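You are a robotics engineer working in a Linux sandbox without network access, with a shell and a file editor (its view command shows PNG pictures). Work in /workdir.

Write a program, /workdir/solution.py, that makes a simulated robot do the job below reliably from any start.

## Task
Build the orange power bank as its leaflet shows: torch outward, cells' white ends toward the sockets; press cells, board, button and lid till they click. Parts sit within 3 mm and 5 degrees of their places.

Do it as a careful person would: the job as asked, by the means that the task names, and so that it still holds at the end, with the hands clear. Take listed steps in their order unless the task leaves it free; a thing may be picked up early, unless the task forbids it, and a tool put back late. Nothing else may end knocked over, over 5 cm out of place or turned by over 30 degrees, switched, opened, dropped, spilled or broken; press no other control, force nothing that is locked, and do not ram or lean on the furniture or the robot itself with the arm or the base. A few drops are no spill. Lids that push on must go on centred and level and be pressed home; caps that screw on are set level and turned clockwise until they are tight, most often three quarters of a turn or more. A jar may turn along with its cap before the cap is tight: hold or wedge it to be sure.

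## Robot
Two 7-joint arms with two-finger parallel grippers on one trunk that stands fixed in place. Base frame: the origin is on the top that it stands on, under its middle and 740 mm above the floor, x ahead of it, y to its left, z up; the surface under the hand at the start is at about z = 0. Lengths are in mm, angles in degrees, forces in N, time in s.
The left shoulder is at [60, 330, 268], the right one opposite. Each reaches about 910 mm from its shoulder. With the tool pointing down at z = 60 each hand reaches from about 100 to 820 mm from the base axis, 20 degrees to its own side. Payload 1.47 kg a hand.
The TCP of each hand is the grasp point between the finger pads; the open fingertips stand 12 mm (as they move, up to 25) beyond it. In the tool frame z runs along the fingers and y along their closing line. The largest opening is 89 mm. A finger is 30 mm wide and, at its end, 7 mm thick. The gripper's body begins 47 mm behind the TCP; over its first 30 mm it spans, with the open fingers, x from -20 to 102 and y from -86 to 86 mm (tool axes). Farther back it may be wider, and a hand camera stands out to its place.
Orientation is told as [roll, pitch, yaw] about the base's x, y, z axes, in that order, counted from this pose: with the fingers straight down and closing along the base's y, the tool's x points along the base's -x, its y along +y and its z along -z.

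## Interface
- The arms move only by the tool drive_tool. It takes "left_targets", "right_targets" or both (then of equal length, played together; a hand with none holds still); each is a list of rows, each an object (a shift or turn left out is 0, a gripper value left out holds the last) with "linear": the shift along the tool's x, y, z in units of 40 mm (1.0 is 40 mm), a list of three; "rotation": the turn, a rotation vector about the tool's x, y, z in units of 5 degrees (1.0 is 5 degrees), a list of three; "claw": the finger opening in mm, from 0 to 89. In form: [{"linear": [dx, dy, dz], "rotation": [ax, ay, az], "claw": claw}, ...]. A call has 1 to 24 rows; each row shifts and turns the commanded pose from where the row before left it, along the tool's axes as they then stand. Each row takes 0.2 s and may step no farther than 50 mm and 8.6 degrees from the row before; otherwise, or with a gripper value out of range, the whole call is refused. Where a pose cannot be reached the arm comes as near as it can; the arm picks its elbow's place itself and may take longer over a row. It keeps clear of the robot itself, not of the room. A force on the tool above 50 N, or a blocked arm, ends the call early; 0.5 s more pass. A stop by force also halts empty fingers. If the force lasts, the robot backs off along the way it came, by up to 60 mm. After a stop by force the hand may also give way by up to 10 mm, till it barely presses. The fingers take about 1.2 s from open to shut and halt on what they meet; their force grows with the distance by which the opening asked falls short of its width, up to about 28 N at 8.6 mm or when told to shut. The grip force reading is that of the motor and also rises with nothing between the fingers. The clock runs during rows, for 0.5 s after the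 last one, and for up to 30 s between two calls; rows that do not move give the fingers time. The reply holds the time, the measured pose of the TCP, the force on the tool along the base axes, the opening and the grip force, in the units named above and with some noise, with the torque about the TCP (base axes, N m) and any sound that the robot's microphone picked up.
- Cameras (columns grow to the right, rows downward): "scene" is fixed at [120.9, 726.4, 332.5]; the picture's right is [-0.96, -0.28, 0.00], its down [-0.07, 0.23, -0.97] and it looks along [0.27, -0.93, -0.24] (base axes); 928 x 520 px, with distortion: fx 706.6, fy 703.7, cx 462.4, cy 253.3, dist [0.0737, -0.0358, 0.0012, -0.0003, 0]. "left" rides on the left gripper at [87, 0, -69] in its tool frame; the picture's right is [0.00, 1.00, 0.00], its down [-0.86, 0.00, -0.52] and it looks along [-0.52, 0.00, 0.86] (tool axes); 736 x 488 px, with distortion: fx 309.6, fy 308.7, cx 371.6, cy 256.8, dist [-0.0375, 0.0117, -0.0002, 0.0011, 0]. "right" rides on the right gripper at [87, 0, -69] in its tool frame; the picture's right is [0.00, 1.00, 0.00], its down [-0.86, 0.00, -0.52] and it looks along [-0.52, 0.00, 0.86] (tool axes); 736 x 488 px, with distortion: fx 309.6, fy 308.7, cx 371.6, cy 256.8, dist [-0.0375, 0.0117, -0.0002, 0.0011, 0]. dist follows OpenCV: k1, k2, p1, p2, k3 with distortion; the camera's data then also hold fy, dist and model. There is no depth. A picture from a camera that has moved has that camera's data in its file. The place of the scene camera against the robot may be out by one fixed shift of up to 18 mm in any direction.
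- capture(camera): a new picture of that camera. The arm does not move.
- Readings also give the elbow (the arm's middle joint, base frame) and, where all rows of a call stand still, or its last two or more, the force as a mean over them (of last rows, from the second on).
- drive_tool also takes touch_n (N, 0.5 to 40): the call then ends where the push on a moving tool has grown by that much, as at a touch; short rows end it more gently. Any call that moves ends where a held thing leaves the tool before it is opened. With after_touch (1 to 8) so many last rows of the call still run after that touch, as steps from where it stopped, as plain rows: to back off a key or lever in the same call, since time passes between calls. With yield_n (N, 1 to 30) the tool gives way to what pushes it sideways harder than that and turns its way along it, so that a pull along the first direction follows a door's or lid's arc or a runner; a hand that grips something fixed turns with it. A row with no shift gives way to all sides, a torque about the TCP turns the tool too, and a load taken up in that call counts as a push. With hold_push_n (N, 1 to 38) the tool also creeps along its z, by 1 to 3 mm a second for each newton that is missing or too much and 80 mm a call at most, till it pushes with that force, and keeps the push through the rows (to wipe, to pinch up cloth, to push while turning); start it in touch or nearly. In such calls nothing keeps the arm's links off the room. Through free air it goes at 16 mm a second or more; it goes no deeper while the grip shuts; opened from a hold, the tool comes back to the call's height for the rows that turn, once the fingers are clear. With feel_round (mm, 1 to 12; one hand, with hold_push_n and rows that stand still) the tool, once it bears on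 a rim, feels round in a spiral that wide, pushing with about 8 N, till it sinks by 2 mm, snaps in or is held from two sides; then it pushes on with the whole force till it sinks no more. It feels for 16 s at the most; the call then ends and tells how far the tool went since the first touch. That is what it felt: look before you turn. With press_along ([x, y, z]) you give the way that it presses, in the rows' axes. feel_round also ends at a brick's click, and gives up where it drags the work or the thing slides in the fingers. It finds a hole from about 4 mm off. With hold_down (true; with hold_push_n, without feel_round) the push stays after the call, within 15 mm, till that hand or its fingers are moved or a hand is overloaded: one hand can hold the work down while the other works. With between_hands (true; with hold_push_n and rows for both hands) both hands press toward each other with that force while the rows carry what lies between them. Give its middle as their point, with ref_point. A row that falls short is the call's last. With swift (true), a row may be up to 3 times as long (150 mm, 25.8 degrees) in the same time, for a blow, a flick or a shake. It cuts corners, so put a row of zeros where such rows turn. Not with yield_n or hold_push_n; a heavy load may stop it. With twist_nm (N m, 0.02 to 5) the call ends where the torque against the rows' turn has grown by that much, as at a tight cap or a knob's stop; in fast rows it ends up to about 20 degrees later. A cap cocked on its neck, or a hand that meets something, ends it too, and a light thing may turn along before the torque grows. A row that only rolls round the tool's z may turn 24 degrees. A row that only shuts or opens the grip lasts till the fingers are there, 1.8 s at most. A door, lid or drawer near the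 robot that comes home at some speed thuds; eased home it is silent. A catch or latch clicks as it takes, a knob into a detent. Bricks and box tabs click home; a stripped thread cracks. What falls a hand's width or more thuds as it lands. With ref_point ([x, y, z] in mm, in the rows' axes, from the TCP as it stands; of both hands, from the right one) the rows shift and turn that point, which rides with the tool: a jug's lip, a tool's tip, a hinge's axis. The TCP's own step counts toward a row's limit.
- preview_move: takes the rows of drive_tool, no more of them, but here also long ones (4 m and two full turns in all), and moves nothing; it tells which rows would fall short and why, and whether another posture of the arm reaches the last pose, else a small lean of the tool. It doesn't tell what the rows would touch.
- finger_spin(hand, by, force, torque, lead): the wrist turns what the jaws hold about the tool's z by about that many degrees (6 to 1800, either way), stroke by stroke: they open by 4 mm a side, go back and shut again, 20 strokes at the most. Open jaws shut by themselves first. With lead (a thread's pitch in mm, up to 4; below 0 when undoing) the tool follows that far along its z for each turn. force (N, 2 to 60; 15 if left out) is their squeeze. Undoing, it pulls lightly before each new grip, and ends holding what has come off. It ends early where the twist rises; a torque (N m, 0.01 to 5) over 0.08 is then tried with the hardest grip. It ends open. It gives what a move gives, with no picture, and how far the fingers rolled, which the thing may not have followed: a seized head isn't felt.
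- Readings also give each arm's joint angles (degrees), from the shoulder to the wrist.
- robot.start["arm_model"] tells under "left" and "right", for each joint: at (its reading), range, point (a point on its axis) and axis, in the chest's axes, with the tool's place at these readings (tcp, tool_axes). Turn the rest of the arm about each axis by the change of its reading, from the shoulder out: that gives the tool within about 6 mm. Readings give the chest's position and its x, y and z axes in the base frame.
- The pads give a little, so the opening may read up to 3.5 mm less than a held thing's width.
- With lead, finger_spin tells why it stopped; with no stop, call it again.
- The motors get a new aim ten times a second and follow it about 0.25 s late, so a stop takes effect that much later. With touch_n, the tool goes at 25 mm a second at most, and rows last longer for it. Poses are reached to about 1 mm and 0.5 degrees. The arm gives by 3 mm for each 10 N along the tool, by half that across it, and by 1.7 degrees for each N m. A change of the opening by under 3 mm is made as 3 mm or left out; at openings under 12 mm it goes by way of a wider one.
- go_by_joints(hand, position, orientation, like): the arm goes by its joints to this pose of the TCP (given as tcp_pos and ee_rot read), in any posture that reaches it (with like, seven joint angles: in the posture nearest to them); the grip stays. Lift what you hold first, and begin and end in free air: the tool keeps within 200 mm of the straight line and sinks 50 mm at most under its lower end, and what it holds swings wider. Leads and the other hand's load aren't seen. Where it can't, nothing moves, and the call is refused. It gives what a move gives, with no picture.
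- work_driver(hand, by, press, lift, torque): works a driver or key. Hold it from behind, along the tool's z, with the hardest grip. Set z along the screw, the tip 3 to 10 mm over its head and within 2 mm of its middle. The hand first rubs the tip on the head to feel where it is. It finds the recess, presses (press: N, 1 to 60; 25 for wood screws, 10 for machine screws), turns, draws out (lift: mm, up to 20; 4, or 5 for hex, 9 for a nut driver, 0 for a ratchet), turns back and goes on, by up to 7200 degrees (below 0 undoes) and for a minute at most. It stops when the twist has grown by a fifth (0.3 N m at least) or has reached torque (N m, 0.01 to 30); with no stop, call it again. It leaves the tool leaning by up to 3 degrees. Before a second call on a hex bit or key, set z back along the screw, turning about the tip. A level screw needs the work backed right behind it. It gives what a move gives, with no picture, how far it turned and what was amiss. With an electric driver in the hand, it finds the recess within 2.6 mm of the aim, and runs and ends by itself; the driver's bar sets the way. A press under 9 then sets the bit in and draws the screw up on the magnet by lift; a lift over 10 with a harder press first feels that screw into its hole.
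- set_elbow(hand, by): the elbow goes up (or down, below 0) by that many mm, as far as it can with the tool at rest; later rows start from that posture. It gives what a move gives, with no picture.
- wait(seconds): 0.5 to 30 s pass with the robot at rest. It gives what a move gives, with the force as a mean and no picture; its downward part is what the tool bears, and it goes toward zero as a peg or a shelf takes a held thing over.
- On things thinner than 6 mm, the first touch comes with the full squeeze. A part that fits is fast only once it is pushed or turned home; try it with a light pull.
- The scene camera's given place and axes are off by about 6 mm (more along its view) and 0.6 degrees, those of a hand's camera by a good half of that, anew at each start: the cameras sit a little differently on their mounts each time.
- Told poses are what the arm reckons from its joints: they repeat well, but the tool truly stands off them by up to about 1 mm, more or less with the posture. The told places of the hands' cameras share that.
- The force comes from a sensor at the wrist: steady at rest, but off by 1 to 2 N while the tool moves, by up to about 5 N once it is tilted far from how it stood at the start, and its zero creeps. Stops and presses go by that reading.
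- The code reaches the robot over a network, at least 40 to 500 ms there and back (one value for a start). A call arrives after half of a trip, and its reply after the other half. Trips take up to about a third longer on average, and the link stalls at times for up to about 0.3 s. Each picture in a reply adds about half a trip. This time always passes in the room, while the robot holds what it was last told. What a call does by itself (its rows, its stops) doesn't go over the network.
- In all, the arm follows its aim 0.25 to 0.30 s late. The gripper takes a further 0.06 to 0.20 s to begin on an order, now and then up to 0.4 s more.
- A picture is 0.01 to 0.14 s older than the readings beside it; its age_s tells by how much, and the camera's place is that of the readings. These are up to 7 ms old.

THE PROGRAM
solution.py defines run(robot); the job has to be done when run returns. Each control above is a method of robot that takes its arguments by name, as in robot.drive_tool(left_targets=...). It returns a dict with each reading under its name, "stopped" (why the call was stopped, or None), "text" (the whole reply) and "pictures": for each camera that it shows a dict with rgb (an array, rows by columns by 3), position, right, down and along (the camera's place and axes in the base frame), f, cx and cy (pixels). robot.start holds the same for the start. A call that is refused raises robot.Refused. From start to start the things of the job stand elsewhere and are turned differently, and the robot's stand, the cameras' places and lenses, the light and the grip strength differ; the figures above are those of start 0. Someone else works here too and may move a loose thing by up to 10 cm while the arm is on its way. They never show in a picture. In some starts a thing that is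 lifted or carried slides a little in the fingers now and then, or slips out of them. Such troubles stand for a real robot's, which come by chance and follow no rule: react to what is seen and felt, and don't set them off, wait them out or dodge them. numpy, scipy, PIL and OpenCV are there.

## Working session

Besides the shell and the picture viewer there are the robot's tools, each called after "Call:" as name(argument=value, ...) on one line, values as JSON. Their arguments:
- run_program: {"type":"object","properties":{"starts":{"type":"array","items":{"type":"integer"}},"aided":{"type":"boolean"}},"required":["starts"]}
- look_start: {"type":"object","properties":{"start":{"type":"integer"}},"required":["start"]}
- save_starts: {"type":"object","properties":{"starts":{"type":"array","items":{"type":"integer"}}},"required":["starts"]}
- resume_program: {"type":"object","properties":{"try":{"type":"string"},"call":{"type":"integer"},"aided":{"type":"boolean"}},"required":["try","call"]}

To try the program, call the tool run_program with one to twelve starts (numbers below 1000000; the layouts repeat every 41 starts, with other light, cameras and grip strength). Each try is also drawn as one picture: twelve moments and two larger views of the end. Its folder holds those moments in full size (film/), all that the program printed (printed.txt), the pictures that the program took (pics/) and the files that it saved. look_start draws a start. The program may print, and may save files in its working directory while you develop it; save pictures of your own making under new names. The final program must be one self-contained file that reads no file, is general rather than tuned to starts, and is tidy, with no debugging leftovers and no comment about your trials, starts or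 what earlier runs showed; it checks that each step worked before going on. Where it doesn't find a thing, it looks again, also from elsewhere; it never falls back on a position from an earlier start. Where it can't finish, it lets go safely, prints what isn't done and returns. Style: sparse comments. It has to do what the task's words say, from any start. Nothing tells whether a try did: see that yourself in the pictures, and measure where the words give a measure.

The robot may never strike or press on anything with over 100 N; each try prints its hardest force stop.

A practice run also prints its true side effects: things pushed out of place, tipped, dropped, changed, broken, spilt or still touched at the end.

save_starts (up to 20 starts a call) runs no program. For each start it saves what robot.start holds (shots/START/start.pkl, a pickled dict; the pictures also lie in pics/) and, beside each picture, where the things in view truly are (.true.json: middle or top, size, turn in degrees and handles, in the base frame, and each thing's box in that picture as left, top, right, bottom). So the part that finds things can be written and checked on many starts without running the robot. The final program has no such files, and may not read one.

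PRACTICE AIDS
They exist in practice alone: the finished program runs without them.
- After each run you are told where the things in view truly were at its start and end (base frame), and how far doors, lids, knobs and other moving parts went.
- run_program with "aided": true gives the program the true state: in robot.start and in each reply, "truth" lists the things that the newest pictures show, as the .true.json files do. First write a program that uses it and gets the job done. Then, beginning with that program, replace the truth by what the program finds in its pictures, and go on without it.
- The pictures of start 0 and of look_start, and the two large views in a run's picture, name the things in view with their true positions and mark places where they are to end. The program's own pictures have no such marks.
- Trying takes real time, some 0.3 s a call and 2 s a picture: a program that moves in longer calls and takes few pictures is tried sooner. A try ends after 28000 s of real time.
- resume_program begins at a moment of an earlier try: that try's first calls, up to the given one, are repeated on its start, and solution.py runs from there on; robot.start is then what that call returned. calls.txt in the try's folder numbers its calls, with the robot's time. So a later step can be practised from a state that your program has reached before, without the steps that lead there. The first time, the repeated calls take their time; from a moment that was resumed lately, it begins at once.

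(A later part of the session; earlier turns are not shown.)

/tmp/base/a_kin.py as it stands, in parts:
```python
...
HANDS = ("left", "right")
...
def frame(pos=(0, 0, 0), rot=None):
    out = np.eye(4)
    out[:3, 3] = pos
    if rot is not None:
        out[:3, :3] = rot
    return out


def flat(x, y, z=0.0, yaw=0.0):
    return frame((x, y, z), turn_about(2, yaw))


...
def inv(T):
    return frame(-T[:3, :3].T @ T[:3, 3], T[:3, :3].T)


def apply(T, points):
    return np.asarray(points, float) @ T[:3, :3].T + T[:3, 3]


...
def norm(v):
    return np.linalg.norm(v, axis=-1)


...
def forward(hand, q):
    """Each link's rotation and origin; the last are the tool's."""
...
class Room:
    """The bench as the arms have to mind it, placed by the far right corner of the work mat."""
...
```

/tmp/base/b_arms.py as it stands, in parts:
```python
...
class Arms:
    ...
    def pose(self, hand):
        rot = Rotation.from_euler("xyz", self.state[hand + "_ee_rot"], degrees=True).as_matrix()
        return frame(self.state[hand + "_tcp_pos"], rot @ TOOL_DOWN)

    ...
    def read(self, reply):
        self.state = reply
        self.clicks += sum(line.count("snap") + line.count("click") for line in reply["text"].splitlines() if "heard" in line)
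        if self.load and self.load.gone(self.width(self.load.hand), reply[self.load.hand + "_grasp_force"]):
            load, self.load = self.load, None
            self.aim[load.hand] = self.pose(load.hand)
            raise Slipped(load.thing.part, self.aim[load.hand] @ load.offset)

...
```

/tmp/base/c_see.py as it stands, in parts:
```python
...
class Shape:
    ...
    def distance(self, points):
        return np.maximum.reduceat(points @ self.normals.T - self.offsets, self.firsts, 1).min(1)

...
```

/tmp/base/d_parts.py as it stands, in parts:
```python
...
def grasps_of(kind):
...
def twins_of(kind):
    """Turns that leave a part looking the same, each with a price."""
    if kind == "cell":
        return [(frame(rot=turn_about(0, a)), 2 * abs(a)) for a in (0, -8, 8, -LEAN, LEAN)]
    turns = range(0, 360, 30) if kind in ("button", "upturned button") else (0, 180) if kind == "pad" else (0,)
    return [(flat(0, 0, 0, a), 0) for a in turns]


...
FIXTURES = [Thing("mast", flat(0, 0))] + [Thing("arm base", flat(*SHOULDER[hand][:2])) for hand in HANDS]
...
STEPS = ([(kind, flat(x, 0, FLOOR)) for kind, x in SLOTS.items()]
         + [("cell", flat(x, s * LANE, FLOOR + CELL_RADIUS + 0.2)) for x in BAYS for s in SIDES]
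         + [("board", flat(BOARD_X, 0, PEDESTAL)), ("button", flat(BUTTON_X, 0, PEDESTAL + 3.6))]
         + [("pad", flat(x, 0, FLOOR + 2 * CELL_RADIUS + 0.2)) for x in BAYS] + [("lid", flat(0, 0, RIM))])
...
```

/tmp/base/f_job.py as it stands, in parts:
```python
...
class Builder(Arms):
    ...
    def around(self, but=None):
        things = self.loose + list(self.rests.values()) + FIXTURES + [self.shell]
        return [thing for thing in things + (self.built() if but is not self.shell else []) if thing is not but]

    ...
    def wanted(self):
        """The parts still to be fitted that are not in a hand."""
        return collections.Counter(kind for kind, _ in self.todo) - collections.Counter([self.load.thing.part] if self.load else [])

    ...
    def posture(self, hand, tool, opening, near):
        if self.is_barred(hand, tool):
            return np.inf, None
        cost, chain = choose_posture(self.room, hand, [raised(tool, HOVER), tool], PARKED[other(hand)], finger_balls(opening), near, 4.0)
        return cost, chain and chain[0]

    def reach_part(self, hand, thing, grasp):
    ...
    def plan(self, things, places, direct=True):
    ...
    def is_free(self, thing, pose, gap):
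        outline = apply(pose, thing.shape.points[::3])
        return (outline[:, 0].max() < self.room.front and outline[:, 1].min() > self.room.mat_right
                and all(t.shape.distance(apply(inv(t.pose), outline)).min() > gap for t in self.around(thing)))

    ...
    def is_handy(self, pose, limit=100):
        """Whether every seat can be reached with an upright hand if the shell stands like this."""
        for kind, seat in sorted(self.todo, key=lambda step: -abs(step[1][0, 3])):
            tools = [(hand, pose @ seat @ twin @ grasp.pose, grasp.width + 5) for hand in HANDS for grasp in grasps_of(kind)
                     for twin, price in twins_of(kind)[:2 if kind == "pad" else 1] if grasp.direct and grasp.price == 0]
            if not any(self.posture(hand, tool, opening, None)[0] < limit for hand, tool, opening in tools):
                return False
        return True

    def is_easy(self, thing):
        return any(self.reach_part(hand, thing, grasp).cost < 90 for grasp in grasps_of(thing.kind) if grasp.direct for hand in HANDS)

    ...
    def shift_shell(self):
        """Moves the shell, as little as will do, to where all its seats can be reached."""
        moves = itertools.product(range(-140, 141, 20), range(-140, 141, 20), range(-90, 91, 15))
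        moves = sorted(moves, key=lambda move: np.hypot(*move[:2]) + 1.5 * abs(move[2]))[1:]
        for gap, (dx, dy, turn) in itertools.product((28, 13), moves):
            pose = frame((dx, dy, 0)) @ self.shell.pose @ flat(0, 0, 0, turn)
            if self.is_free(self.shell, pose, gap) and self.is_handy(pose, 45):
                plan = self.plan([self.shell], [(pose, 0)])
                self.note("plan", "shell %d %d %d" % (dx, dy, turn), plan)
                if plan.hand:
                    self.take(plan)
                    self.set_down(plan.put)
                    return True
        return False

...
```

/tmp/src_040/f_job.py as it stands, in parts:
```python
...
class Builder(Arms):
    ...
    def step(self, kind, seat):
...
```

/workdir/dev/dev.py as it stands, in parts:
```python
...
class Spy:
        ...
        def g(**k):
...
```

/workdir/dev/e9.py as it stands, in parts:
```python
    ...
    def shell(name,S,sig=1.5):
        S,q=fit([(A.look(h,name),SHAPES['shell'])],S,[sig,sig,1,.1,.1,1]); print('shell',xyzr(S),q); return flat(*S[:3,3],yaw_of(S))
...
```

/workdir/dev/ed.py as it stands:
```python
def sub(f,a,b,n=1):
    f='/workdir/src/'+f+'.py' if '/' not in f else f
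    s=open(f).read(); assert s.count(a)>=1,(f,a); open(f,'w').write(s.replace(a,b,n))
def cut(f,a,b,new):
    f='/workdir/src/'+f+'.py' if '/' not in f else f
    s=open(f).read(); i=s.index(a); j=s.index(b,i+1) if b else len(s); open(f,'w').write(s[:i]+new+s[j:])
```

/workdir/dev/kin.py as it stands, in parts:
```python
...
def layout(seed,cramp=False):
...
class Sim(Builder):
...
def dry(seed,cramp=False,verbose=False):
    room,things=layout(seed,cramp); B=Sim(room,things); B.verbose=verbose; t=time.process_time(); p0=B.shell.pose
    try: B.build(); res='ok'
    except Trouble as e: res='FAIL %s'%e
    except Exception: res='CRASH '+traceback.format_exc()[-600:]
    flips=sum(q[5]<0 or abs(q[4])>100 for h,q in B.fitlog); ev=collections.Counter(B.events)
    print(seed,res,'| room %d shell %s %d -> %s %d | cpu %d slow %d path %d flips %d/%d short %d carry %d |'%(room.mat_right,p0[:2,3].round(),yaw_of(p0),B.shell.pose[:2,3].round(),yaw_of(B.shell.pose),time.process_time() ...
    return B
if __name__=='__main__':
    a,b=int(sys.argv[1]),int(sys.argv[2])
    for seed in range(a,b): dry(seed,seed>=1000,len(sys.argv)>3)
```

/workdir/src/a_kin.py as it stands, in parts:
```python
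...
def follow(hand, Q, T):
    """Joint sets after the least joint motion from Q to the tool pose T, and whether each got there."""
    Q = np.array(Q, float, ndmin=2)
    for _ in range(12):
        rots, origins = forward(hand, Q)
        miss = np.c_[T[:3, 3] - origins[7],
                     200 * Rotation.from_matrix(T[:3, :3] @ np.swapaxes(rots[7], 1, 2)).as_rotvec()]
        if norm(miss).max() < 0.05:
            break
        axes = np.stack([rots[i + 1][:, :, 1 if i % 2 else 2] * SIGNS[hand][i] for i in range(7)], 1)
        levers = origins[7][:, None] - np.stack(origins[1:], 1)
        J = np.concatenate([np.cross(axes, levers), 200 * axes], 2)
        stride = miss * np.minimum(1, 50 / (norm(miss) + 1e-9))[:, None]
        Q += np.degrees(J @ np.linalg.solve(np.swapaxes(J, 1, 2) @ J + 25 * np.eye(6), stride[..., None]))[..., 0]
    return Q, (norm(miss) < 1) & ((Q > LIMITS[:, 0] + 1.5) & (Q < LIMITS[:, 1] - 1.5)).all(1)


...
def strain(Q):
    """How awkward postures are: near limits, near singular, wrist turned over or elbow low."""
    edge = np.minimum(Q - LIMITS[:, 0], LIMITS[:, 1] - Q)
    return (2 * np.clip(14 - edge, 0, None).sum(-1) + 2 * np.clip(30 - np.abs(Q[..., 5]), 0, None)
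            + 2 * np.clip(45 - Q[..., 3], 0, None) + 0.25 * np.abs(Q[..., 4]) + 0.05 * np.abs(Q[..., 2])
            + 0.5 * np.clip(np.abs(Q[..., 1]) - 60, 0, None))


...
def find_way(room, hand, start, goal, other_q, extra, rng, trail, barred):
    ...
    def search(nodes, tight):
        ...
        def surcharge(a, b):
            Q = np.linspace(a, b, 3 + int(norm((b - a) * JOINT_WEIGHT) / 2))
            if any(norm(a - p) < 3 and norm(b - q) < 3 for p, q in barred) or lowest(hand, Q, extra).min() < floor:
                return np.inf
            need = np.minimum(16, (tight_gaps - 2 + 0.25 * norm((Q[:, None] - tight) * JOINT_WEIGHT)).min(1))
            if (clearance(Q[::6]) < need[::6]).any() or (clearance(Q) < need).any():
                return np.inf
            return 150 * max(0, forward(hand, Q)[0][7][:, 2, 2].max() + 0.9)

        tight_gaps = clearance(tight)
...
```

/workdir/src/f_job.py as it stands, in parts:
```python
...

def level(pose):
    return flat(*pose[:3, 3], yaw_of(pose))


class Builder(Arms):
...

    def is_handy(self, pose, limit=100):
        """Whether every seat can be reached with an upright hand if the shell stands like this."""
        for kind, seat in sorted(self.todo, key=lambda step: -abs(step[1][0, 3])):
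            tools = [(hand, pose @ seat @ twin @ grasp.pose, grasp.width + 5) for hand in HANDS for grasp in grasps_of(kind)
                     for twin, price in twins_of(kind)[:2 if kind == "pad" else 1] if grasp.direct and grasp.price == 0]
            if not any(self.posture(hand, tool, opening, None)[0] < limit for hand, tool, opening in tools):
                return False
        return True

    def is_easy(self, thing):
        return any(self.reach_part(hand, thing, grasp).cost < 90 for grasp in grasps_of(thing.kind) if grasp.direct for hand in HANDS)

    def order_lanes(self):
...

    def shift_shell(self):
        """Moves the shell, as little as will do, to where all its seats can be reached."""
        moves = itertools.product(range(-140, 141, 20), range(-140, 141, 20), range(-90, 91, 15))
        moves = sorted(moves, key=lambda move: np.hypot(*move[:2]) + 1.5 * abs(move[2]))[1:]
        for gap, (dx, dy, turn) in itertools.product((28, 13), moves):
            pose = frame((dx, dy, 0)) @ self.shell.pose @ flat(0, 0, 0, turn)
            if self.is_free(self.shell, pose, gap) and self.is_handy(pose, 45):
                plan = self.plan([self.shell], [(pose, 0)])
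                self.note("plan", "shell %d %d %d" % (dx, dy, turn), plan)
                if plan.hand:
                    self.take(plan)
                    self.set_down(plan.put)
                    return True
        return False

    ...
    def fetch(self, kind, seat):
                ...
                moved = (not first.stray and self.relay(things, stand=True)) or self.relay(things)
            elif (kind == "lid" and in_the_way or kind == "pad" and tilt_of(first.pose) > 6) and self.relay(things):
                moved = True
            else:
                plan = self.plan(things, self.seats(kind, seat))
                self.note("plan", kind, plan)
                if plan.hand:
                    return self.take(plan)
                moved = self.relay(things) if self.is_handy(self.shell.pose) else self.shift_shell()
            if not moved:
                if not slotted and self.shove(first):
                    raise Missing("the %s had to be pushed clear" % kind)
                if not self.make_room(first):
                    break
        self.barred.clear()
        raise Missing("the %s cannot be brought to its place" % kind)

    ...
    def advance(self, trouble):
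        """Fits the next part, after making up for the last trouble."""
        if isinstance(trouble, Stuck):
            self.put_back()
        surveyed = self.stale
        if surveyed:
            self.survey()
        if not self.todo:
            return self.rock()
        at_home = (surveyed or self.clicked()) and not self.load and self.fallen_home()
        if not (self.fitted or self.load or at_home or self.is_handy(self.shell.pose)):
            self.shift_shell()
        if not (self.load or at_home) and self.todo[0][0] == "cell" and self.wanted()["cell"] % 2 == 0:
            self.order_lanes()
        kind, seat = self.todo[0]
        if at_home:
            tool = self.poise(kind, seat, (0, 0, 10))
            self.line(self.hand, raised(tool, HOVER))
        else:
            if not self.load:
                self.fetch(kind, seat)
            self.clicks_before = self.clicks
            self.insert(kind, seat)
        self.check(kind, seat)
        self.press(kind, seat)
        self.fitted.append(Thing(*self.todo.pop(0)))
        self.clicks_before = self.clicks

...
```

```bash
sleep 575; cat /tmp/k0.txt /tmp/k1.txt | awk -F'|' 'length($4)>2 || $1!~/ok/' | cut -c1-330; wc -l /tmp/k0.txt /tmp/k1.txt
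```

```text
0 ok | room -620 shell [ 360. -598.] -6 -> [ 360. -598.] -6 | cpu 39 slow 2 path 3035 flips 2/28 short 0 carry 5528 | TOUR 6:cell L753 x268 z238, TOUR 8:butt L764 x181 z135, TOUR 11:lid L1091 x56 z160
4 ok | room -720 shell [ 275. -660.] 133 -> [ 275. -660.] 133 | cpu 24 slow 0 path 2328 flips 1/28 short 0 carry 3528 | TOUR 0:torc L708 x222 z314
6 ok | room -520 shell [ 332. -475.] 157 -> [ 332. -475.] 157 | cpu 34 slow 0 path 3004 flips 2/31 short 0 carry 4282 | 0:relay
8 ok | room -420 shell [  54. -145.] -3 -> [  54. -145.] -3 | cpu 49 slow 16 path 3071 flips 0/33 short 0 carry 4639 | 0:no clear way for the left arm, 0:the torch plate cannot be put in a
13 ok | room -670 shell [  88. -542.] -99 -> [  88. -562.] -114 | cpu 33 slow 0 path 2969 flips 1/30 short 0 carry 4561 | 0:shell 0 -20 -15, TOUR 6:cell L803 x92 z117
16 ok | room -520 shell [ 224. -222.] 138 -> [ 224. -222.] 138 | cpu 32 slow 0 path 3698 flips 6/29 short 0 carry 4869 | TOUR 8:butt L813 x170 z185
19 ok | room -470 shell [216. -94.] -179 -> [216. -94.] -179 | cpu 21 slow 0 path 2760 flips 1/29 short 0 carry 4159 | TOUR 6:cell L756 x181 z182
22 ok | room -420 shell [ 224. -349.] 117 -> [ 244. -329.] 132 | cpu 34 slow 0 path 3321 flips 2/31 short 0 carry 3966 | 0:shell 20 20 15
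23 ok | room -620 shell [ 299. -252.] 11 -> [ 299. -252.] 11 | cpu 29 slow 0 path 3151 flips 2/29 short 0 carry 4563 | TOUR 6:cell L805 x149 z257
27 ok | room -620 shell [  86. -155.] 4 -> [  86. -155.] 4 | cpu 32 slow 0 path 4350 flips 2/28 short 0 carry 7689 | TOUR 0:torc L798 x-4 z147, TOUR 1:cont L1038 x68 z273, TOUR 2:sock L1063 x175 z224, TOUR 9:pad L886 x27 z126, TOUR 10:pad L911 x104 z182
28 ok | room -670 shell [  92. -167.] -158 -> [  92. -167.] -158 | cpu 36 slow 4 path 4501 flips 8/28 short 0 carry 7778 | TOUR 2:sock L917 x-190 z118, TOUR 7:boar L804 x26 z112, TOUR 9:pad L921 x141 z182, TOUR 10:pad L955 x74 z114, TOUR 11:lid L1124 x92 z120
30 ok | room -420 shell [228. -64.] -16 -> [248. -64.] -16 | cpu 26 slow 0 path 3082 flips 1/32 short 0 carry 3487 | 0:shell 20 0 0
37 ok | room -620 shell [ 206. -253.] -51 -> [ 206. -253.] -51 | cpu 36 slow 1 path 3752 flips 5/28 short 0 carry 5423 | TOUR 6:cell L958 x75 z254
40 ok | room -620 shell [  86. -550.] 15 -> [  86. -550.] 15 | cpu 37 slow 2 path 3729 flips 4/29 short 0 carry 6171 | TOUR 4:cell L838 x30 z138, TOUR 11:lid L1054 x90 z191
41 ok | room -720 shell [ 100. -565.] -79 -> [ 100. -565.] -79 | cpu 31 slow 0 path 3108 flips 4/28 short 0 carry 5264 | TOUR 4:cell L791 x107 z275
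46 ok | room -720 shell [ 309. -701.] 172 -> [ 309. -681.] 172 | cpu 27 slow 0 path 2641 flips 1/30 short 0 carry 3496 | 0:shell 0 20 0
49 ok | room -420 shell [ 141. -140.] 175 -> [ 141. -140.] 175 | cpu 31 slow 4 path 2908 flips 1/30 short 0 carry 3756 | TOUR 7:boar L897 x70 z224
54 ok | room -420 shell [167. -21.] 85 -> [167. -21.] 85 | cpu 31 slow 0 path 3052 flips 0/31 short 0 carry 3970 | 1:relay
1000 ok | room -520 shell [158. -13.] 55 -> [158. -33.] 70 | cpu 29 slow 0 path 3151 flips 0/31 short 0 carry 4721 | 0:shell 0 -20 15
1001 ok | room -520 shell [  97. -108.] -110 -> [  57. -148.] -155 | cpu 38 slow 3 path 3973 flips 5/31 short 0 carry 4903 | 0:shell -40 -40 -45, TOUR 2:sock L528 x-121 z131
1002 ok | room -470 shell [147. -31.] -113 -> [167.  29.] -98 | cpu 25 slow 0 path 2610 flips 0/31 short 0 carry 3937 | 0:shell 20 60 15
1004 ok | room -420 shell [ 120. -115.] -112 -> [ 120. -115.] -127 | cpu 28 slow 4 path 2982 flips 1/31 short 0 carry 3953 | 0:shell 0 0 -15, TOUR 6:cell L805 x122 z218
1006 ok | room -420 shell [ 154. -154.] -179 -> [ 154. -154.] -179 | cpu 29 slow 4 path 3282 flips 2/30 short 0 carry 3821 | TOUR 8:butt L735 x83 z276
1007 ok | room -420 shell [117.  86.] -60 -> [157.  66.] -75 | cpu 33 slow 0 path 3223 flips 0/31 short 0 carry 4071 | 0:shell 40 -20 -15
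1008 ok | room -420 shell [147. -40.] -104 -> [167. -40.] -89 | cpu 23 slow 0 path 2952 flips 0/31 short 0 carry 3764 | 0:shell 20 0 15
1009 ok | room -420 shell [ 164. -129.] -10 -> [ 164. -129.] -10 | cpu 33 slow 0 path 3874 flips 0/31 short 0 carry 4303 | 0:relay
1010 ok | room -420 shell [160.  -1.] -103 -> [160.  -1.] -103 | cpu 27 slow 0 path 2439 flips 0/29 short 0 carry 4009 | TOUR 10:pad L819 x155 z220
1011 ok | room -420 shell [ 157. -178.] 178 -> [ 157. -178.] 178 | cpu 27 slow 0 path 2434 flips 0/30 short 0 carry 3370 | 2:relay
1014 ok | room -470 shell [  88. -129.] -140 -> [  88. -129.] -140 | cpu 25 slow 1 path 2992 flips 2/29 short 0 carry 4586 | TOUR 6:cell L764 x82 z171
1016 ok | room -420 shell [159.   1.] 125 -> [159.  41.] 95 | cpu 46 slow 0 path 3073 flips 0/31 short 0 carry 4934 | 0:shell 0 40 -30, TOUR 9:pad L758 x164 z178
1017 ok | room -720 shell [  55. -544.] -162 -> [  55. -544.] -162 | cpu 39 slow 1 path 2967 flips 1/28 short 0 carry 5409 | TOUR 11:lid L1059 x-318 z169
1018 ok | room -520 shell [  57. -161.] 170 -> [  57. -161.] 170 | cpu 63 slow 26 path 3153 flips 0/35 short 0 carry 4703 | 1:relay, 2:no clear way for the left arm, 2:the socket plate cannot be put in 
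1019 ok | room -420 shell [138.  83.] 89 -> [ 18. 143.] 164 | cpu 129 slow 18 path 6029 flips 2/41 short 0 carry 8898 | 0:shell -120 60 75, 1:no clear way for the left arm, 1:the contact plate cannot be put in, 2:no clear way for the left arm, 2:the socket plate cannot be put in , TOUR 2:sock L737 x-109 z131, 5:no clear way for 
1022 ok | room -420 shell [ 116. -126.] -120 -> [ 116. -126.] -135 | cpu 27 slow 0 path 2296 flips 0/30 short 0 carry 3947 | 0:shell 0 0 -15
1023 ok | room -420 shell [142. -19.] -95 -> [162. -19.] -95 | cpu 34 slow 0 path 2710 flips 0/31 short 0 carry 3784 | 0:shell 20 0 0
1024 ok | room -420 shell [  89. -127.] -178 -> [  89. -127.] -178 | cpu 66 slow 14 path 4441 flips 0/42 short 0 carry 4439 | 8:no clear way for the right arm x2, 8:the button cannot be put in as it  x2, 8:relay
1025 ok | room -670 shell [  65. -496.] 29 -> [  65. -496.] 29 | cpu 45 slow 2 path 3451 flips 8/28 short 0 carry 6477 | TOUR 1:cont L682 x-67 z122, TOUR 8:butt L863 x125 z161, TOUR 11:lid L922 x64 z175
1026 ok | room -420 shell [138.  -6.] 108 -> [178.  -6.] 93 | cpu 34 slow 0 path 2540 flips 0/30 short 0 carry 3482 | 0:shell 40 0 -15
1028 ok | room -670 shell [  67. -589.] -114 -> [  67. -589.] -114 | cpu 34 slow 0 path 3373 flips 2/28 short 0 carry 6094 | TOUR 3:cell L855 x78 z260, TOUR 6:cell L968 x74 z110
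1032 ok | room -720 shell [ 122. -633.] 18 -> [ 122. -633.] 18 | cpu 24 slow 0 path 2910 flips 4/28 short 0 carry 4777 | TOUR 2:sock L544 x178 z252
1033 ok | room -670 shell [  95. -634.] -161 -> [  95. -634.] -161 | cpu 30 slow 0 path 3101 flips 3/29 short 0 carry 4854 | TOUR 4:cell L848 x140 z185, TOUR 5:cell L763 x80 z112
1034 ok | room -720 shell [ 128. -488.] -8 -> [ 128. -508.] 6 | cpu 37 slow 0 path 3294 flips 9/30 short 0 carry 5541 | 0:shell 0 -20 15, TOUR 3:cell L764 x74 z219, TOUR 5:cell L805 x146 z143, TOUR 9:pad L766 x75 z268, TOUR 10:pad L754 x147 z294
1036 ok | room -420 shell [143. -81.] -102 -> [ 143. -101.] -117 | cpu 35 slow 0 path 2546 flips 0/31 short 0 carry 3662 | 0:shell 0 -20 -15
1037 ok | room -420 shell [  51. -145.] -147 -> [  51. -145.] -147 | cpu 39 slow 0 path 2686 flips 0/30 short 0 carry 4616 | 2:relay
1038 ok | room -420 shell [136. -52.] -93 -> [176. -32.] -78 | cpu 41 slow 0 path 2535 flips 1/30 short 0 carry 3400 | 0:shell 40 20 15
1039 ok | room -670 shell [ 103. -535.] -72 -> [  83. -555.] -57 | cpu 38 slow 0 path 3168 flips 5/30 short 0 carry 4988 | 0:shell -20 -20 15, TOUR 11:lid L912 x85 z137
1042 ok | room -420 shell [  73. -145.] 36 -> [  73. -145.] 36 | cpu 91 slow 16 path 3063 flips 1/29 short 0 carry 4163 | 4:no clear way for the right arm x3
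   55 /tmp/k0.txt
   44 /tmp/k1.txt
   99 total
```

```bash
cd /workdir; pkill -f dev/kin.py; cat > /tmp/t3.py <<'E'
import sys; sys.argv=['x']
exec(open('/workdir/dev/kin.py').read().replace("__name__=='__main__'","False"))
known={0:(-421,265,-91,-22),1:(-466,266,-167,-5),2:(-421,125,-162,-100),3:(-670,236,-368,42),4:(-421,328,-119,-89),5:(-718,280,-376,149),6:(-418,203,-122,-138),7:(-421,177,-87,9),8:(-520,285,93,180),9:(-418,143,-123,152),10:(-418,277,-170,0),12:(-418,254,-65,2),15:(-418,125,-138,-100),16:(-616,361,-339,-100),17:(-619,358,-394,-178),18:(-418,293,-115,122),19:(-421,130,-109,95),21:(-620,234,-254,5),23:(-520,60,-164,110),123:(-520,55,-163,170)}
room,th=layout(1); B=Sim(room,th)
for s,(mr,x,y,a) in known.items():
    B.room=Room((505,mr)); pose=flat(x,y,0,a); out=''
    for hand in HANDS:
        out+=' '+hand
        for kind,seat in STEPS:
            c=min(B.posture(hand,pose@seat@tw@g.pose,g.width+5,None)[0] for g in grasps_of(kind) for tw,_ in twins_of(kind)[:2 if kind=='pad' else 1] if g.direct and g.price==0)
            out+=' %3.0f'%c
    print('%3d'%s,(x,y,a),'\t',out)
E
python3 /tmp/t3.py
```

```text
  0 (265, -91, -22) 	  left   3   1   1   0   3   1   0   0   0   1   0   1 right   7   8   5  10   7   8   6   5   4   7   6   7
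  1 (266, -167, -5) 	  left   1   1   0   0   0   1   0   0   0   0   0   1 right  35  18   6  35  28  11   8   6   5  32   6  13
  2 (125, -162, -100) 	  left   5   2 inf   6   1  24  11 inf inf   2  21  17 right  18  44 inf  39  39  57  47 inf inf  39  52  45
  3 (236, -368, 42) 	  left inf inf   1 inf inf inf   1   0   0 inf   4 inf right  71  35  18  40  88  32  33  24  21  57  33  33
  4 (328, -119, -89) 	  left   1   0   0   0   1   0   1   1   1   1   0   1 right   3   5  10   6   6   9   7  10   8   4   6   6
  5 (280, -376, 149) 	  left inf inf  35 inf inf inf inf   3   3 inf inf inf right   6  19  77   8  10  32  32  39  38   6  32  26
  6 (203, -122, -138) 	  left   1   1   4   1   0   1   0   1   1   0   0   1 right   5  19  49   9  10  36  35  42  43   8  37  35
  7 (177, -87, 9) 	  left  18   0   1   6  20   1   1   1   1  11   1   1 right  57  31   5  39  47  15  10   6   6  39  11  17
  8 (285, 93, 180) 	  left   6   6   9  47  28  49  29  35  20  43  44  57 right   1   1   2  43  22  42  22  30  16  40  39  52
  9 (143, -123, 152) 	  left   1   0  80   1   0   3   4  42  35   1   4   0 right  35  42 104  35  35  38  50  93  96  36  41  42
 10 (277, -170, 0) 	  left   1   1   0   0   0   1   0   0   0   0   0   1 right  35  23   7  35  35  12  11   8   7  36  10  16
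 12 (254, -65, 2) 	  left   2   2   1   1   2   0   1   1   1   0   0   1 right  12   6   7  11   7   6   6   5   3   8   4   5
 15 (125, -138, -100) 	  left   7   2 inf  18   3  17   9  77  73   6  18   7 right  11  46 inf  46  38  55  46 120 112  40  50  48
 16 (361, -339, -100) 	  left   0 inf inf   0   1 inf inf inf inf   1 inf inf right   5   6   6   7   6   7   7   6   5   5   5   7
 17 (358, -394, -178) 	  left inf inf inf inf inf inf inf inf inf inf inf inf right   6   6  31   6   6   7   7  21  18   3   5   7
 18 (293, -115, 122) 	  left   1   1   2   1   1   0   1   1   1   0   0   0 right   9   9   5   9  11   6   9   5   4   8   6   8
 19 (130, -109, 95) 	  left   9   1  32   1  11   3  11 inf inf  10   7   3 right  54  44  34  39  45  38  38 inf inf  42  37  39
 21 (234, -254, 5) 	  left inf   1   0  51  17   0   0   0   0  30   0   1 right inf  34   7  98  58  32  32  14  12  72  32  32
 23 (60, -164, 110) 	  left inf  33 inf  82 inf  28  49  80  80 inf  41  15 right inf  70 inf inf inf  67  79  82  79 inf  81  60
123 (55, -163, 170) 	  left   7  17  48   5  33  20  18  40  41  11  17  14 right  34  50  32  36  71  42  62  32  33  45  51  64
```

```bash
cd /workdir; python3 - <<'E'
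exec(open('/workdir/dev/ed.py').read())
sub('a_kin','''    """How awkward postures are: near limits, near singular, wrist turned over or elbow low."""''','''    """How awkward postures are: near limits, near singular, wrist turned over, elbow low or shoulder turned backward."""''')
sub('a_kin','''            + 0.5 * np.clip(np.abs(Q[..., 1]) - 60, 0, None))''','''            + 0.5 * np.clip(np.abs(Q[..., 1]) - 60, 0, None) + np.clip(-90 - Q[..., 0], 0, None))''')
sub('a_kin','''            return 150 * max(0, forward(hand, Q)[0][7][:, 2, 2].max() + 0.9)
''','''            rots, origins = forward(hand, Q)
            return 150 * max(0, rots[7][:, 2, 2].max() + 0.9) + max(0, -origins[7][:, 0].min())
''')
sub('f_job','''    def is_handy(self, pose, limit=100):
        """Whether every seat can be reached with an upright hand if the shell stands like this."""
        for kind, seat in sorted(self.todo, key=lambda step: -abs(step[1][0, 3])):
            tools = [(hand, pose @ seat @ twin @ grasp.pose, grasp.width + 5) for hand in HANDS for grasp in grasps_of(kind)
                     for twin, price in twins_of(kind)[:2 if kind == "pad" else 1] if grasp.direct and grasp.price == 0]
''','''    def takers(self):
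        """For each kind of part, the hands that can take all of that kind as they lie, if there are any."""
        able = {kind: [hand for hand in HANDS if all(self.is_easy(t, [hand]) for t in self.loose if t.kind == kind)] for kind in self.wanted()}
        return {kind: hands for kind, hands in able.items() if hands}

    def is_handy(self, pose, takers, limit=100):
        """Whether every seat can be reached upright if the shell stands like this, and by one of its takers if it has any."""
        for kind, seat in sorted(self.todo, key=lambda step: -abs(step[1][0, 3])):
            tools = [(hand, pose @ seat @ twin @ grasp.pose, grasp.width + 5) for hand in takers.get(kind, HANDS) for grasp in grasps_of(kind)
                     for twin, _ in twins_of(kind)[:2 if kind == "pad" else 1] if grasp.direct and grasp.price == 0]
''')
sub('f_job','''    def is_easy(self, thing):
        return any(self.reach_part(hand, thing, grasp).cost < 90 for grasp in grasps_of(thing.kind) if grasp.direct for hand in HANDS)
''','''    def is_easy(self, thing, hands=HANDS):
        return any(self.reach_part(hand, thing, grasp).cost < 90 for grasp in grasps_of(thing.kind) if grasp.direct for hand in hands)
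''')
sub('f_job','''        for gap, (dx, dy, turn) in itertools.product((28, 13), moves):
            pose = frame((dx, dy, 0)) @ self.shell.pose @ flat(0, 0, 0, turn)
            if self.is_free(self.shell, pose, gap) and self.is_handy(pose, 45):''','''        for (gap, takers), (dx, dy, turn) in itertools.product(((28, self.takers()), (28, {}), (13, {})), moves):
            pose = frame((dx, dy, 0)) @ self.shell.pose @ flat(0, 0, 0, turn)
            if self.is_free(self.shell, pose, gap) and self.is_handy(pose, takers, 45):''')
sub('f_job','if self.is_handy(self.shell.pose) else','if self.is_handy(self.shell.pose, {}) else')
sub('f_job','at_home or self.is_handy(self.shell.pose)):','at_home or self.is_handy(self.shell.pose, self.takers())):')
s=open('dev/kin.py').read()
s=s.replace("""    a,b=int(sys.argv[1]),int(sys.argv[2])
    for seed in range(a,b): dry(seed,seed>=1000,len(sys.argv)>3)""","""    for seed in eval(sys.argv[1]): dry(seed,seed>=1000,len(sys.argv)>2)""")
open('dev/kin.py','w').write(s)
E
rm -rf /tmp/v2; mkdir /tmp/v2; cp src/*.py /tmp/v2; cp /tmp/k0.txt /tmp/b0.txt; cp /tmp/k1.txt /tmp/b1.txt
(SRC=/tmp/v2 nohup python3 dev/kin.py "[8,27,28,40,49,54,1001,1009,1011,1014,1017,1037]" > /tmp/k0.txt 2>&1 &  SRC=/tmp/v2 nohup python3 dev/kin.py "[1018,1019,1024,1025,1042,1034,1002,1004,1007,1016,1022]" > /tmp/k1.txt 2>&1 &) ; sleep 570; cat /tmp/k0.txt /tmp/k1.txt | cut -c1-300
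```

```text
8 ok | room -420 shell [  54. -145.] -3 -> [  54. -145.] -3 | cpu 62 slow 18 path 3071 flips 0/33 short 0 carry 4639 | 0:no clear way for the left arm, 0:the torch plate cannot be put in a
27 ok | room -620 shell [  86. -155.] 4 -> [  86. -155.] 4 | cpu 33 slow 0 path 4350 flips 2/28 short 0 carry 7689 | TOUR 0:torc L798 x-4 z147, TOUR 1:cont L1038 x68 z273, TOUR 2:sock L1063 x175 z224, TOUR 9:pad L886 x27 z126, TOUR 10:pad L911 x104 z182
28 ok | room -670 shell [  92. -167.] -158 -> [ 172. -107.] -158 | cpu 44 slow 0 path 3803 flips 3/30 short 0 carry 6473 | 0:shell 80 60 0, TOUR 2:sock L877 x86 z202, TOUR 8:butt L828 x106 z210
40 ok | room -620 shell [  86. -550.] 15 -> [  86. -550.] 15 | cpu 41 slow 1 path 3726 flips 4/29 short 0 carry 6192 | TOUR 4:cell L838 x30 z138, TOUR 11:lid L1084 x90 z155
49 ok | room -420 shell [ 141. -140.] 175 -> [ 141. -140.] 175 | cpu 34 slow 4 path 2908 flips 1/30 short 0 carry 3756 | TOUR 7:boar L897 x70 z224
54 ok | room -420 shell [167. -21.] 85 -> [167. -21.] 85 | cpu 32 slow 0 path 3052 flips 0/31 short 0 carry 3970 | 1:relay
1001 ok | room -520 shell [  97. -108.] -110 -> [  57. -148.] -155 | cpu 71 slow 3 path 3766 flips 5/31 short 0 carry 5078 | 0:shell -40 -40 -45
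1009 ok | room -420 shell [ 164. -129.] -10 -> [ 164. -129.] -10 | cpu 46 slow 0 path 3874 flips 0/31 short 0 carry 4303 | 0:relay
1011 ok | room -420 shell [ 157. -178.] 178 -> [ 157. -178.] 178 | cpu 32 slow 0 path 2434 flips 0/30 short 0 carry 3370 | 2:relay
1014 ok | room -470 shell [  88. -129.] -140 -> [  88. -129.] -140 | cpu 24 slow 0 path 2992 flips 2/29 short 0 carry 4586 | TOUR 6:cell L764 x82 z171
1017 ok | room -720 shell [  55. -544.] -162 -> [  55. -544.] -162 | cpu 37 slow 1 path 3043 flips 3/28 short 0 carry 6067 | TOUR 3:cell L712 x101 z261, TOUR 11:lid L1243 x59 z243
1037 ok | room -420 shell [  51. -145.] -147 -> [  51. -145.] -147 | cpu 39 slow 0 path 2685 flips 0/30 short 0 carry 4636 | 2:relay
1018 ok | room -520 shell [  57. -161.] 170 -> [  57. -161.] 170 | cpu 66 slow 25 path 3159 flips 0/35 short 0 carry 4701 | 1:relay, 2:no clear way for the left arm, 2:the socket plate cannot be put in 
1019 ok | room -420 shell [138.  83.] 89 -> [178.  83.] 89 | cpu 103 slow 0 path 3279 flips 1/31 short 0 carry 4017 | 0:shell 40 0 0
1024 ok | room -420 shell [  89. -127.] -178 -> [  89. -127.] -178 | cpu 61 slow 10 path 4392 flips 0/42 short 0 carry 4375 | 8:no clear way for the right arm x2, 8:the button cannot be put in as it  x2, 8:relay
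1025 ok | room -670 shell [  65. -496.] 29 -> [  65. -496.] 29 | cpu 48 slow 2 path 3461 flips 8/28 short 0 carry 6117 | TOUR 8:butt L863 x125 z161, TOUR 11:lid L922 x64 z175
1042 ok | room -420 shell [  73. -145.] 36 -> [  73. -145.] 36 | cpu 82 slow 17 path 3063 flips 1/29 short 0 carry 4383 | 4:no clear way for the right arm x2
1034 ok | room -720 shell [ 128. -488.] -8 -> [ 128. -508.] 6 | cpu 40 slow 0 path 3284 flips 9/30 short 0 carry 5541 | 0:shell 0 -20 15, TOUR 3:cell L764 x74 z219, TOUR 5:cell L805 x146 z143, TOUR 9:pad L766 x75 z268, TOUR 10:pad L754 x147 z294
1002 ok | room -470 shell [147. -31.] -113 -> [167.  29.] -98 | cpu 30 slow 0 path 2610 flips 0/31 short 0 carry 3937 | 0:shell 20 60 15
1004 ok | room -420 shell [ 120. -115.] -112 -> [140. -95.] -112 | cpu 30 slow 0 path 2849 flips 0/31 short 0 carry 3778 | 0:shell 20 20 0
1007 ok | room -420 shell [117.  86.] -60 -> [157.  66.] -75 | cpu 41 slow 0 path 3223 flips 0/31 short 0 carry 4071 | 0:shell 40 -20 -15
1016 ok | room -420 shell [159.   1.] 125 -> [159.  41.] 95 | cpu 42 slow 0 path 3073 flips 0/31 short 0 carry 4934 | 0:shell 0 40 -30, TOUR 9:pad L758 x164 z178
```

```bash
cd /workdir; pkill -f dev/kin.py; python3 - <<'E'
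exec(open('/workdir/dev/ed.py').read())
cut('f_job','    def takers(self):','            if not any(self.posture(hand, tool, opening, None)[0] < limit','''    def is_roomy(self, pose, gap):
        """Whether the shell, standing like this, keeps so far from the robot's own feet."""
        outline = apply(pose, self.shell.shape.points[::9])
        return all(t.shape.distance(apply(inv(t.pose), outline)).min() > gap for t in FIXTURES)

    def is_handy(self, pose, limit=100):
        """Whether every seat can be reached with an upright hand if the shell stands like this."""
        for kind, seat in sorted(self.todo, key=lambda step: -abs(step[1][0, 3])):
            tools = [(hand, pose @ seat @ twin @ grasp.pose, grasp.width + 5) for hand in HANDS for grasp in grasps_of(kind)
                     for twin, _ in twins_of(kind)[:2 if kind == "pad" else 1] if grasp.direct and grasp.price == 0]
''')
sub('f_job','''    def is_easy(self, thing, hands=HANDS):''','''    def is_easy(self, thing):''')
sub('f_job','''if grasp.direct for hand in hands)''','''if grasp.direct for hand in HANDS)''')
sub('f_job','''        for (gap, takers), (dx, dy, turn) in itertools.product(((28, self.takers()), (28, {}), (13, {})), moves):
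            pose = frame((dx, dy, 0)) @ self.shell.pose @ flat(0, 0, 0, turn)
            if self.is_free(self.shell, pose, gap) and self.is_handy(pose, takers, 45):''','''        for (gap, room), (dx, dy, turn) in itertools.product(((28, 75), (28, 50), (28, 0), (13, 0)), moves):
            pose = frame((dx, dy, 0)) @ self.shell.pose @ flat(0, 0, 0, turn)
            if self.is_roomy(pose, room) and self.is_free(self.shell, pose, gap) and self.is_handy(pose, 45):''')
sub('f_job','range(-140, 141, 20), range(-140, 141, 20)','range(-140, 241, 20), range(-160, 161, 20)')
sub('f_job','if self.is_handy(self.shell.pose, {}) else','if self.is_handy(self.shell.pose) else')
sub('f_job','at_home or self.is_handy(self.shell.pose, self.takers())):','at_home or self.is_roomy(self.shell.pose, 45) and self.is_handy(self.shell.pose)):')
E
grep -n "def is_free" -A4 src/f_job.py; rm -rf /tmp/v2; mkdir /tmp/v2; cp src/*.py /tmp/v2
(SRC=/tmp/v2 nohup python3 dev/kin.py "[8,27,28,40,49,54,1001,1009,1011,1014,1017,1037]" > /tmp/k0.txt 2>&1 &  SRC=/tmp/v2 nohup python3 dev/kin.py "[1018,1019,1024,1025,1042,1034,1002,1004,1007,1016,1022]" > /tmp/k1.txt 2>&1 &) ; sleep 570; cat /tmp/k0.txt /tmp/k1.txt | cut -c1-300
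```

```text
303:    def is_free(self, thing, pose, gap):
304-        outline = apply(pose, thing.shape.points[::3])
305-        return (outline[:, 0].max() < self.room.front and outline[:, 1].min() > self.room.mat_right
306-                and all(t.shape.distance(apply(inv(t.pose), outline)).min() > gap for t in self.around(thing)))
307-
8 ok | room -420 shell [  54. -145.] -3 -> [  54. -145.] -3 | cpu 58 slow 20 path 3071 flips 0/33 short 0 carry 4639 | 0:no clear way for the left arm, 0:the torch plate cannot be put in a
27 ok | room -620 shell [  86. -155.] 4 -> [  86. -155.] 4 | cpu 30 slow 0 path 4350 flips 2/28 short 0 carry 7689 | TOUR 0:torc L798 x-4 z147, TOUR 1:cont L1038 x68 z273, TOUR 2:sock L1063 x175 z224, TOUR 9:pad L886 x27 z126, TOUR 10:pad L911 x104 z182
28 ok | room -670 shell [  92. -167.] -158 -> [  92. -167.] -158 | cpu 31 slow 0 path 4238 flips 7/28 short 0 carry 7694 | TOUR 2:sock L1019 x2 z188, TOUR 7:boar L804 x26 z112, TOUR 9:pad L921 x141 z182, TOUR 10:pad L850 x74 z101, TOUR 11:lid L985 x92 z156
40 ok | room -620 shell [  86. -550.] 15 -> [  86. -550.] 15 | cpu 35 slow 1 path 3726 flips 4/29 short 0 carry 6192 | TOUR 4:cell L838 x30 z138, TOUR 11:lid L1084 x90 z155
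49 ok | room -420 shell [ 141. -140.] 175 -> [ 141. -140.] 175 | cpu 33 slow 4 path 2908 flips 1/30 short 0 carry 3756 | TOUR 7:boar L897 x70 z224
54 ok | room -420 shell [167. -21.] 85 -> [167. -21.] 85 | cpu 28 slow 0 path 3052 flips 0/31 short 0 carry 3970 | 1:relay
1001 ok | room -520 shell [  97. -108.] -110 -> [  57. -148.] -155 | cpu 41 slow 2 path 3766 flips 5/31 short 0 carry 5078 | 0:shell -40 -40 -45
1009 ok | room -420 shell [ 164. -129.] -10 -> [ 164. -129.] -10 | cpu 40 slow 0 path 3874 flips 0/31 short 0 carry 4303 | 0:relay
1011 ok | room -420 shell [ 157. -178.] 178 -> [ 157. -178.] 178 | cpu 29 slow 0 path 2434 flips 0/30 short 0 carry 3370 | 2:relay
1014 ok | room -470 shell [  88. -129.] -140 -> [  88. -129.] -140 | cpu 26 slow 0 path 2992 flips 2/29 short 0 carry 4586 | TOUR 6:cell L764 x82 z171
1017 ok | room -720 shell [  55. -544.] -162 -> [  55. -544.] -162 | cpu 39 slow 1 path 3043 flips 3/28 short 0 carry 6067 | TOUR 3:cell L712 x101 z261, TOUR 11:lid L1243 x59 z243
1037 ok | room -420 shell [  51. -145.] -147 -> [  51. -145.] -147 | cpu 36 slow 0 path 2685 flips 0/30 short 0 carry 4636 | 2:relay
1018 ok | room -520 shell [  57. -161.] 170 -> [  57. -161.] 170 | cpu 62 slow 26 path 3159 flips 0/35 short 0 carry 4701 | 1:relay, 2:no clear way for the left arm, 2:the socket plate cannot be put in 
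1019 ok | room -420 shell [138.  83.] 89 -> [178.  83.] 89 | cpu 123 slow 0 path 3279 flips 1/31 short 0 carry 4017 | 0:shell 40 0 0
1024 ok | room -420 shell [  89. -127.] -178 -> [  89. -127.] -178 | cpu 59 slow 10 path 4392 flips 0/42 short 0 carry 4375 | 8:no clear way for the right arm x2, 8:the button cannot be put in as it  x2, 8:relay
1025 ok | room -670 shell [  65. -496.] 29 -> [  65. -496.] 29 | cpu 45 slow 1 path 3461 flips 8/28 short 0 carry 6117 | TOUR 8:butt L863 x125 z161, TOUR 11:lid L922 x64 z175
1042 ok | room -420 shell [  73. -145.] 36 -> [  73. -145.] 36 | cpu 70 slow 14 path 3063 flips 1/29 short 0 carry 4383 | 4:no clear way for the right arm x2
1034 ok | room -720 shell [ 128. -488.] -8 -> [ 128. -508.] 6 | cpu 38 slow 0 path 3284 flips 9/30 short 0 carry 5541 | 0:shell 0 -20 15, TOUR 3:cell L764 x74 z219, TOUR 5:cell L805 x146 z143, TOUR 9:pad L766 x75 z268, TOUR 10:pad L754 x147 z294
1002 ok | room -470 shell [147. -31.] -113 -> [167.  29.] -98 | cpu 28 slow 0 path 2610 flips 0/31 short 0 carry 3937 | 0:shell 20 60 15
1004 ok | room -420 shell [ 120. -115.] -112 -> [140. -95.] -112 | cpu 25 slow 0 path 2849 flips 0/31 short 0 carry 3778 | 0:shell 20 20 0
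1007 ok | room -420 shell [117.  86.] -60 -> [157.  66.] -75 | cpu 30 slow 0 path 3223 flips 0/31 short 0 carry 4071 | 0:shell 40 -20 -15
1016 ok | room -420 shell [159.   1.] 125 -> [159.  41.] 95 | cpu 39 slow 0 path 3073 flips 0/31 short 0 carry 4934 | 0:shell 0 40 -30, TOUR 9:pad L758 x164 z178
1022 ok | room -420 shell [ 116. -126.] -120 -> [ 136. -106.] -120 | cpu 29 slow 0 path 2152 flips 0/30 short 0 carry 3429 | 0:shell 20 20 0
```

```bash
cd /workdir; pkill -f dev/kin.py; python3 - <<'E'
exec(open('/workdir/dev/ed.py').read())
cut('f_job','    def is_roomy(self','    def is_handy(self','')
cut('f_job','    def shift_shell(self):','                plan = self.plan([self.shell], [(pose, 0)])','''    def shift_shell(self, needed=True):
        """Moves the shell, as little as will do, to where all its seats can be reached; best of all out in front of the robot."""
        moves = itertools.product(range(-140, 261, 20), range(-200, 201, 20), range(-90, 91, 15))
        moves = sorted(moves, key=lambda move: np.hypot(*move[:2]) + 1.5 * abs(move[2]))[1:]
        wishes = [(28, 150), (24, 100)] + needed * [(28, -20), (13, -20)]
        for (gap, rear), (dx, dy, turn) in itertools.product(wishes, moves):
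            pose = frame((dx, dy, 0)) @ self.shell.pose @ flat(0, 0, 0, turn)
            if rear_of(self.shell, pose) > rear and self.is_free(self.shell, pose, gap) and self.is_handy(pose, 45):
''')
sub('f_job','''def level(pose):''','''def rear_of(thing, pose):
    return apply(pose, thing.shape.corners)[:, 0].min()


def level(pose):''')
sub('f_job','''        if not (self.fitted or self.load or at_home or self.is_roomy(self.shell.pose, 45) and self.is_handy(self.shell.pose)):
            self.shift_shell()
''','''        if not (self.fitted or self.load or at_home):
            handy = self.is_handy(self.shell.pose)
            if not handy or rear_of(self.shell, self.shell.pose) < 70:
                self.shift_shell(needed=not handy)
''')
sub('f_job','''        outline = apply(pose, thing.shape.points[::3])
        return (outline[:, 0].max() < self.room.front and outline[:, 1].min() > self.room.mat_right
                and all(t.shape.distance(apply(inv(t.pose), outline)).min() > gap for t in self.around(thing)))''','''        outline = apply(pose, thing.shape.points[::3])
        nearest_first = sorted(self.around(thing), key=lambda t: norm((t.pose - pose)[:2, 3]))
        return (outline[:, 0].max() < self.room.front and outline[:, 1].min() > self.room.mat_right
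                and all(t.shape.distance(apply(inv(t.pose), outline)).min() > gap for t in nearest_first))''')
E
rm -rf /tmp/v2; mkdir /tmp/v2; cp src/*.py /tmp/v2
(SRC=/tmp/v2 nohup python3 dev/kin.py "[8,27,28,40,49,54,1001,1009,1011,1014,1017,1037]" > /tmp/k0.txt 2>&1 &  SRC=/tmp/v2 nohup python3 dev/kin.py "[1018,1019,1024,1025,1042,1034,1002,1004,1007,1016,1022]" > /tmp/k1.txt 2>&1 &) ; sleep 570; cat /tmp/k0.txt /tmp/k1.txt | cut -c1-300
```

```text
8 ok | room -420 shell [  54. -145.] -3 -> [ 214. -165.] -3 | cpu 30 slow 0 path 2154 flips 0/30 short 0 carry 2900 | 0:shell 160 -20 0
27 ok | room -620 shell [  86. -155.] 4 -> [266. -35.] -25 | cpu 50 slow 3 path 3704 flips 1/30 short 0 carry 5659 | 0:shell 180 120 -30, TOUR 0:torc L882 x183 z131
28 ok | room -670 shell [  92. -167.] -158 -> [252. -87.] -158 | cpu 28 slow 0 path 2931 flips 0/30 short 0 carry 4962 | 0:shell 160 80 0
40 ok | room -620 shell [  86. -550.] 15 -> [  86. -550.] 15 | cpu 38 slow 1 path 3726 flips 4/29 short 0 carry 6192 | TOUR 4:cell L838 x30 z138, TOUR 11:lid L1084 x90 z155
49 ok | room -420 shell [ 141. -140.] 175 -> [201. -80.] -169 | cpu 28 slow 0 path 2458 flips 1/31 short 0 carry 3256 | 0:shell 60 60 15
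54 ok | room -420 shell [167. -21.] 85 -> [167. -21.] 85 | cpu 32 slow 0 path 3052 flips 0/31 short 0 carry 3970 | 1:relay
1001 ok | room -520 shell [  97. -108.] -110 -> [357.  72.] -155 | cpu 36 slow 1 path 3331 flips 2/31 short 0 carry 5595 | 0:shell 260 180 -45, TOUR 2:sock L858 x143 z138
1009 ok | room -420 shell [ 164. -129.] -10 -> [ 264. -109.] -10 | cpu 35 slow 0 path 2865 flips 0/31 short 0 carry 3465 | 0:shell 100 20 0
1011 ok | room -420 shell [ 157. -178.] 178 -> [ 257. -178.] 148 | cpu 29 slow 0 path 3034 flips 0/31 short 0 carry 3511 | 0:shell 100 0 -30
1014 ok | room -470 shell [  88. -129.] -140 -> [ 208. -109.] -170 | cpu 18 slow 0 path 2987 flips 1/31 short 0 carry 3523 | 0:shell 120 20 -30
1017 ok | room -720 shell [  55. -544.] -162 -> [ 155. -544.] -102 | cpu 59 slow 10 path 2948 flips 1/30 short 0 carry 4272 | 0:shell 100 0 60, 11:no clear way for the right arm x2
1037 ok | room -420 shell [  51. -145.] -147 -> [ 251. -105.] -177 | cpu 24 slow 0 path 2353 flips 0/31 short 0 carry 2915 | 0:shell 200 40 -30
1018 ok | room -520 shell [  57. -161.] 170 -> [  57. -161.] 170 | cpu 71 slow 30 path 3159 flips 0/35 short 0 carry 4701 | 1:relay, 2:no clear way for the left arm, 2:the socket plate cannot be put in 
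1019 ok | room -420 shell [138.  83.] 89 -> [158.  83.] 104 | cpu 57 slow 0 path 3672 flips 2/31 short 0 carry 4228 | 0:shell 20 0 15
1024 ok | room -420 shell [  89. -127.] -178 -> [ 209. -147.] -163 | cpu 29 slow 0 path 2767 flips 2/31 short 0 carry 3911 | 0:shell 120 -20 15, TOUR 8:butt L770 x141 z215
1025 ok | room -670 shell [  65. -496.] 29 -> [ 285. -356.] 29 | cpu 43 slow 7 path 3393 flips 3/30 short 0 carry 4518 | 0:shell 220 140 0, TOUR 3:cell L661 x244 z298
1042 ok | room -420 shell [  73. -145.] 36 -> [  73. -145.] 36 | cpu 76 slow 16 path 3063 flips 1/29 short 0 carry 4383 | 4:no clear way for the right arm x2
1034 ok | room -720 shell [ 128. -488.] -8 -> [ 128. -508.] 6 | cpu 36 slow 0 path 3284 flips 9/30 short 0 carry 5541 | 0:shell 0 -20 15, TOUR 3:cell L764 x74 z219, TOUR 5:cell L805 x146 z143, TOUR 9:pad L766 x75 z268, TOUR 10:pad L754 x147 z294
1002 ok | room -470 shell [147. -31.] -113 -> [167.  29.] -98 | cpu 27 slow 0 path 2610 flips 0/31 short 0 carry 3937 | 0:shell 20 60 15
1004 ok | room -420 shell [ 120. -115.] -112 -> [160. -95.] -112 | cpu 24 slow 0 path 2870 flips 0/31 short 0 carry 3449 | 0:shell 40 20 0
1007 ok | room -420 shell [117.  86.] -60 -> [177.  46.] -90 | cpu 26 slow 0 path 3213 flips 0/31 short 0 carry 3821 | 0:shell 60 -40 -30
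1016 ok | room -420 shell [159.   1.] 125 -> [259. 161.] 170 | cpu 26 slow 0 path 3289 flips 0/31 short 0 carry 6012 | 0:shell 100 160 45
1022 ok | room -420 shell [ 116. -126.] -120 -> [ 176. -126.] -90 | cpu 24 slow 0 path 2284 flips 1/30 short 0 carry 3176 | 0:shell 60 0 30
```

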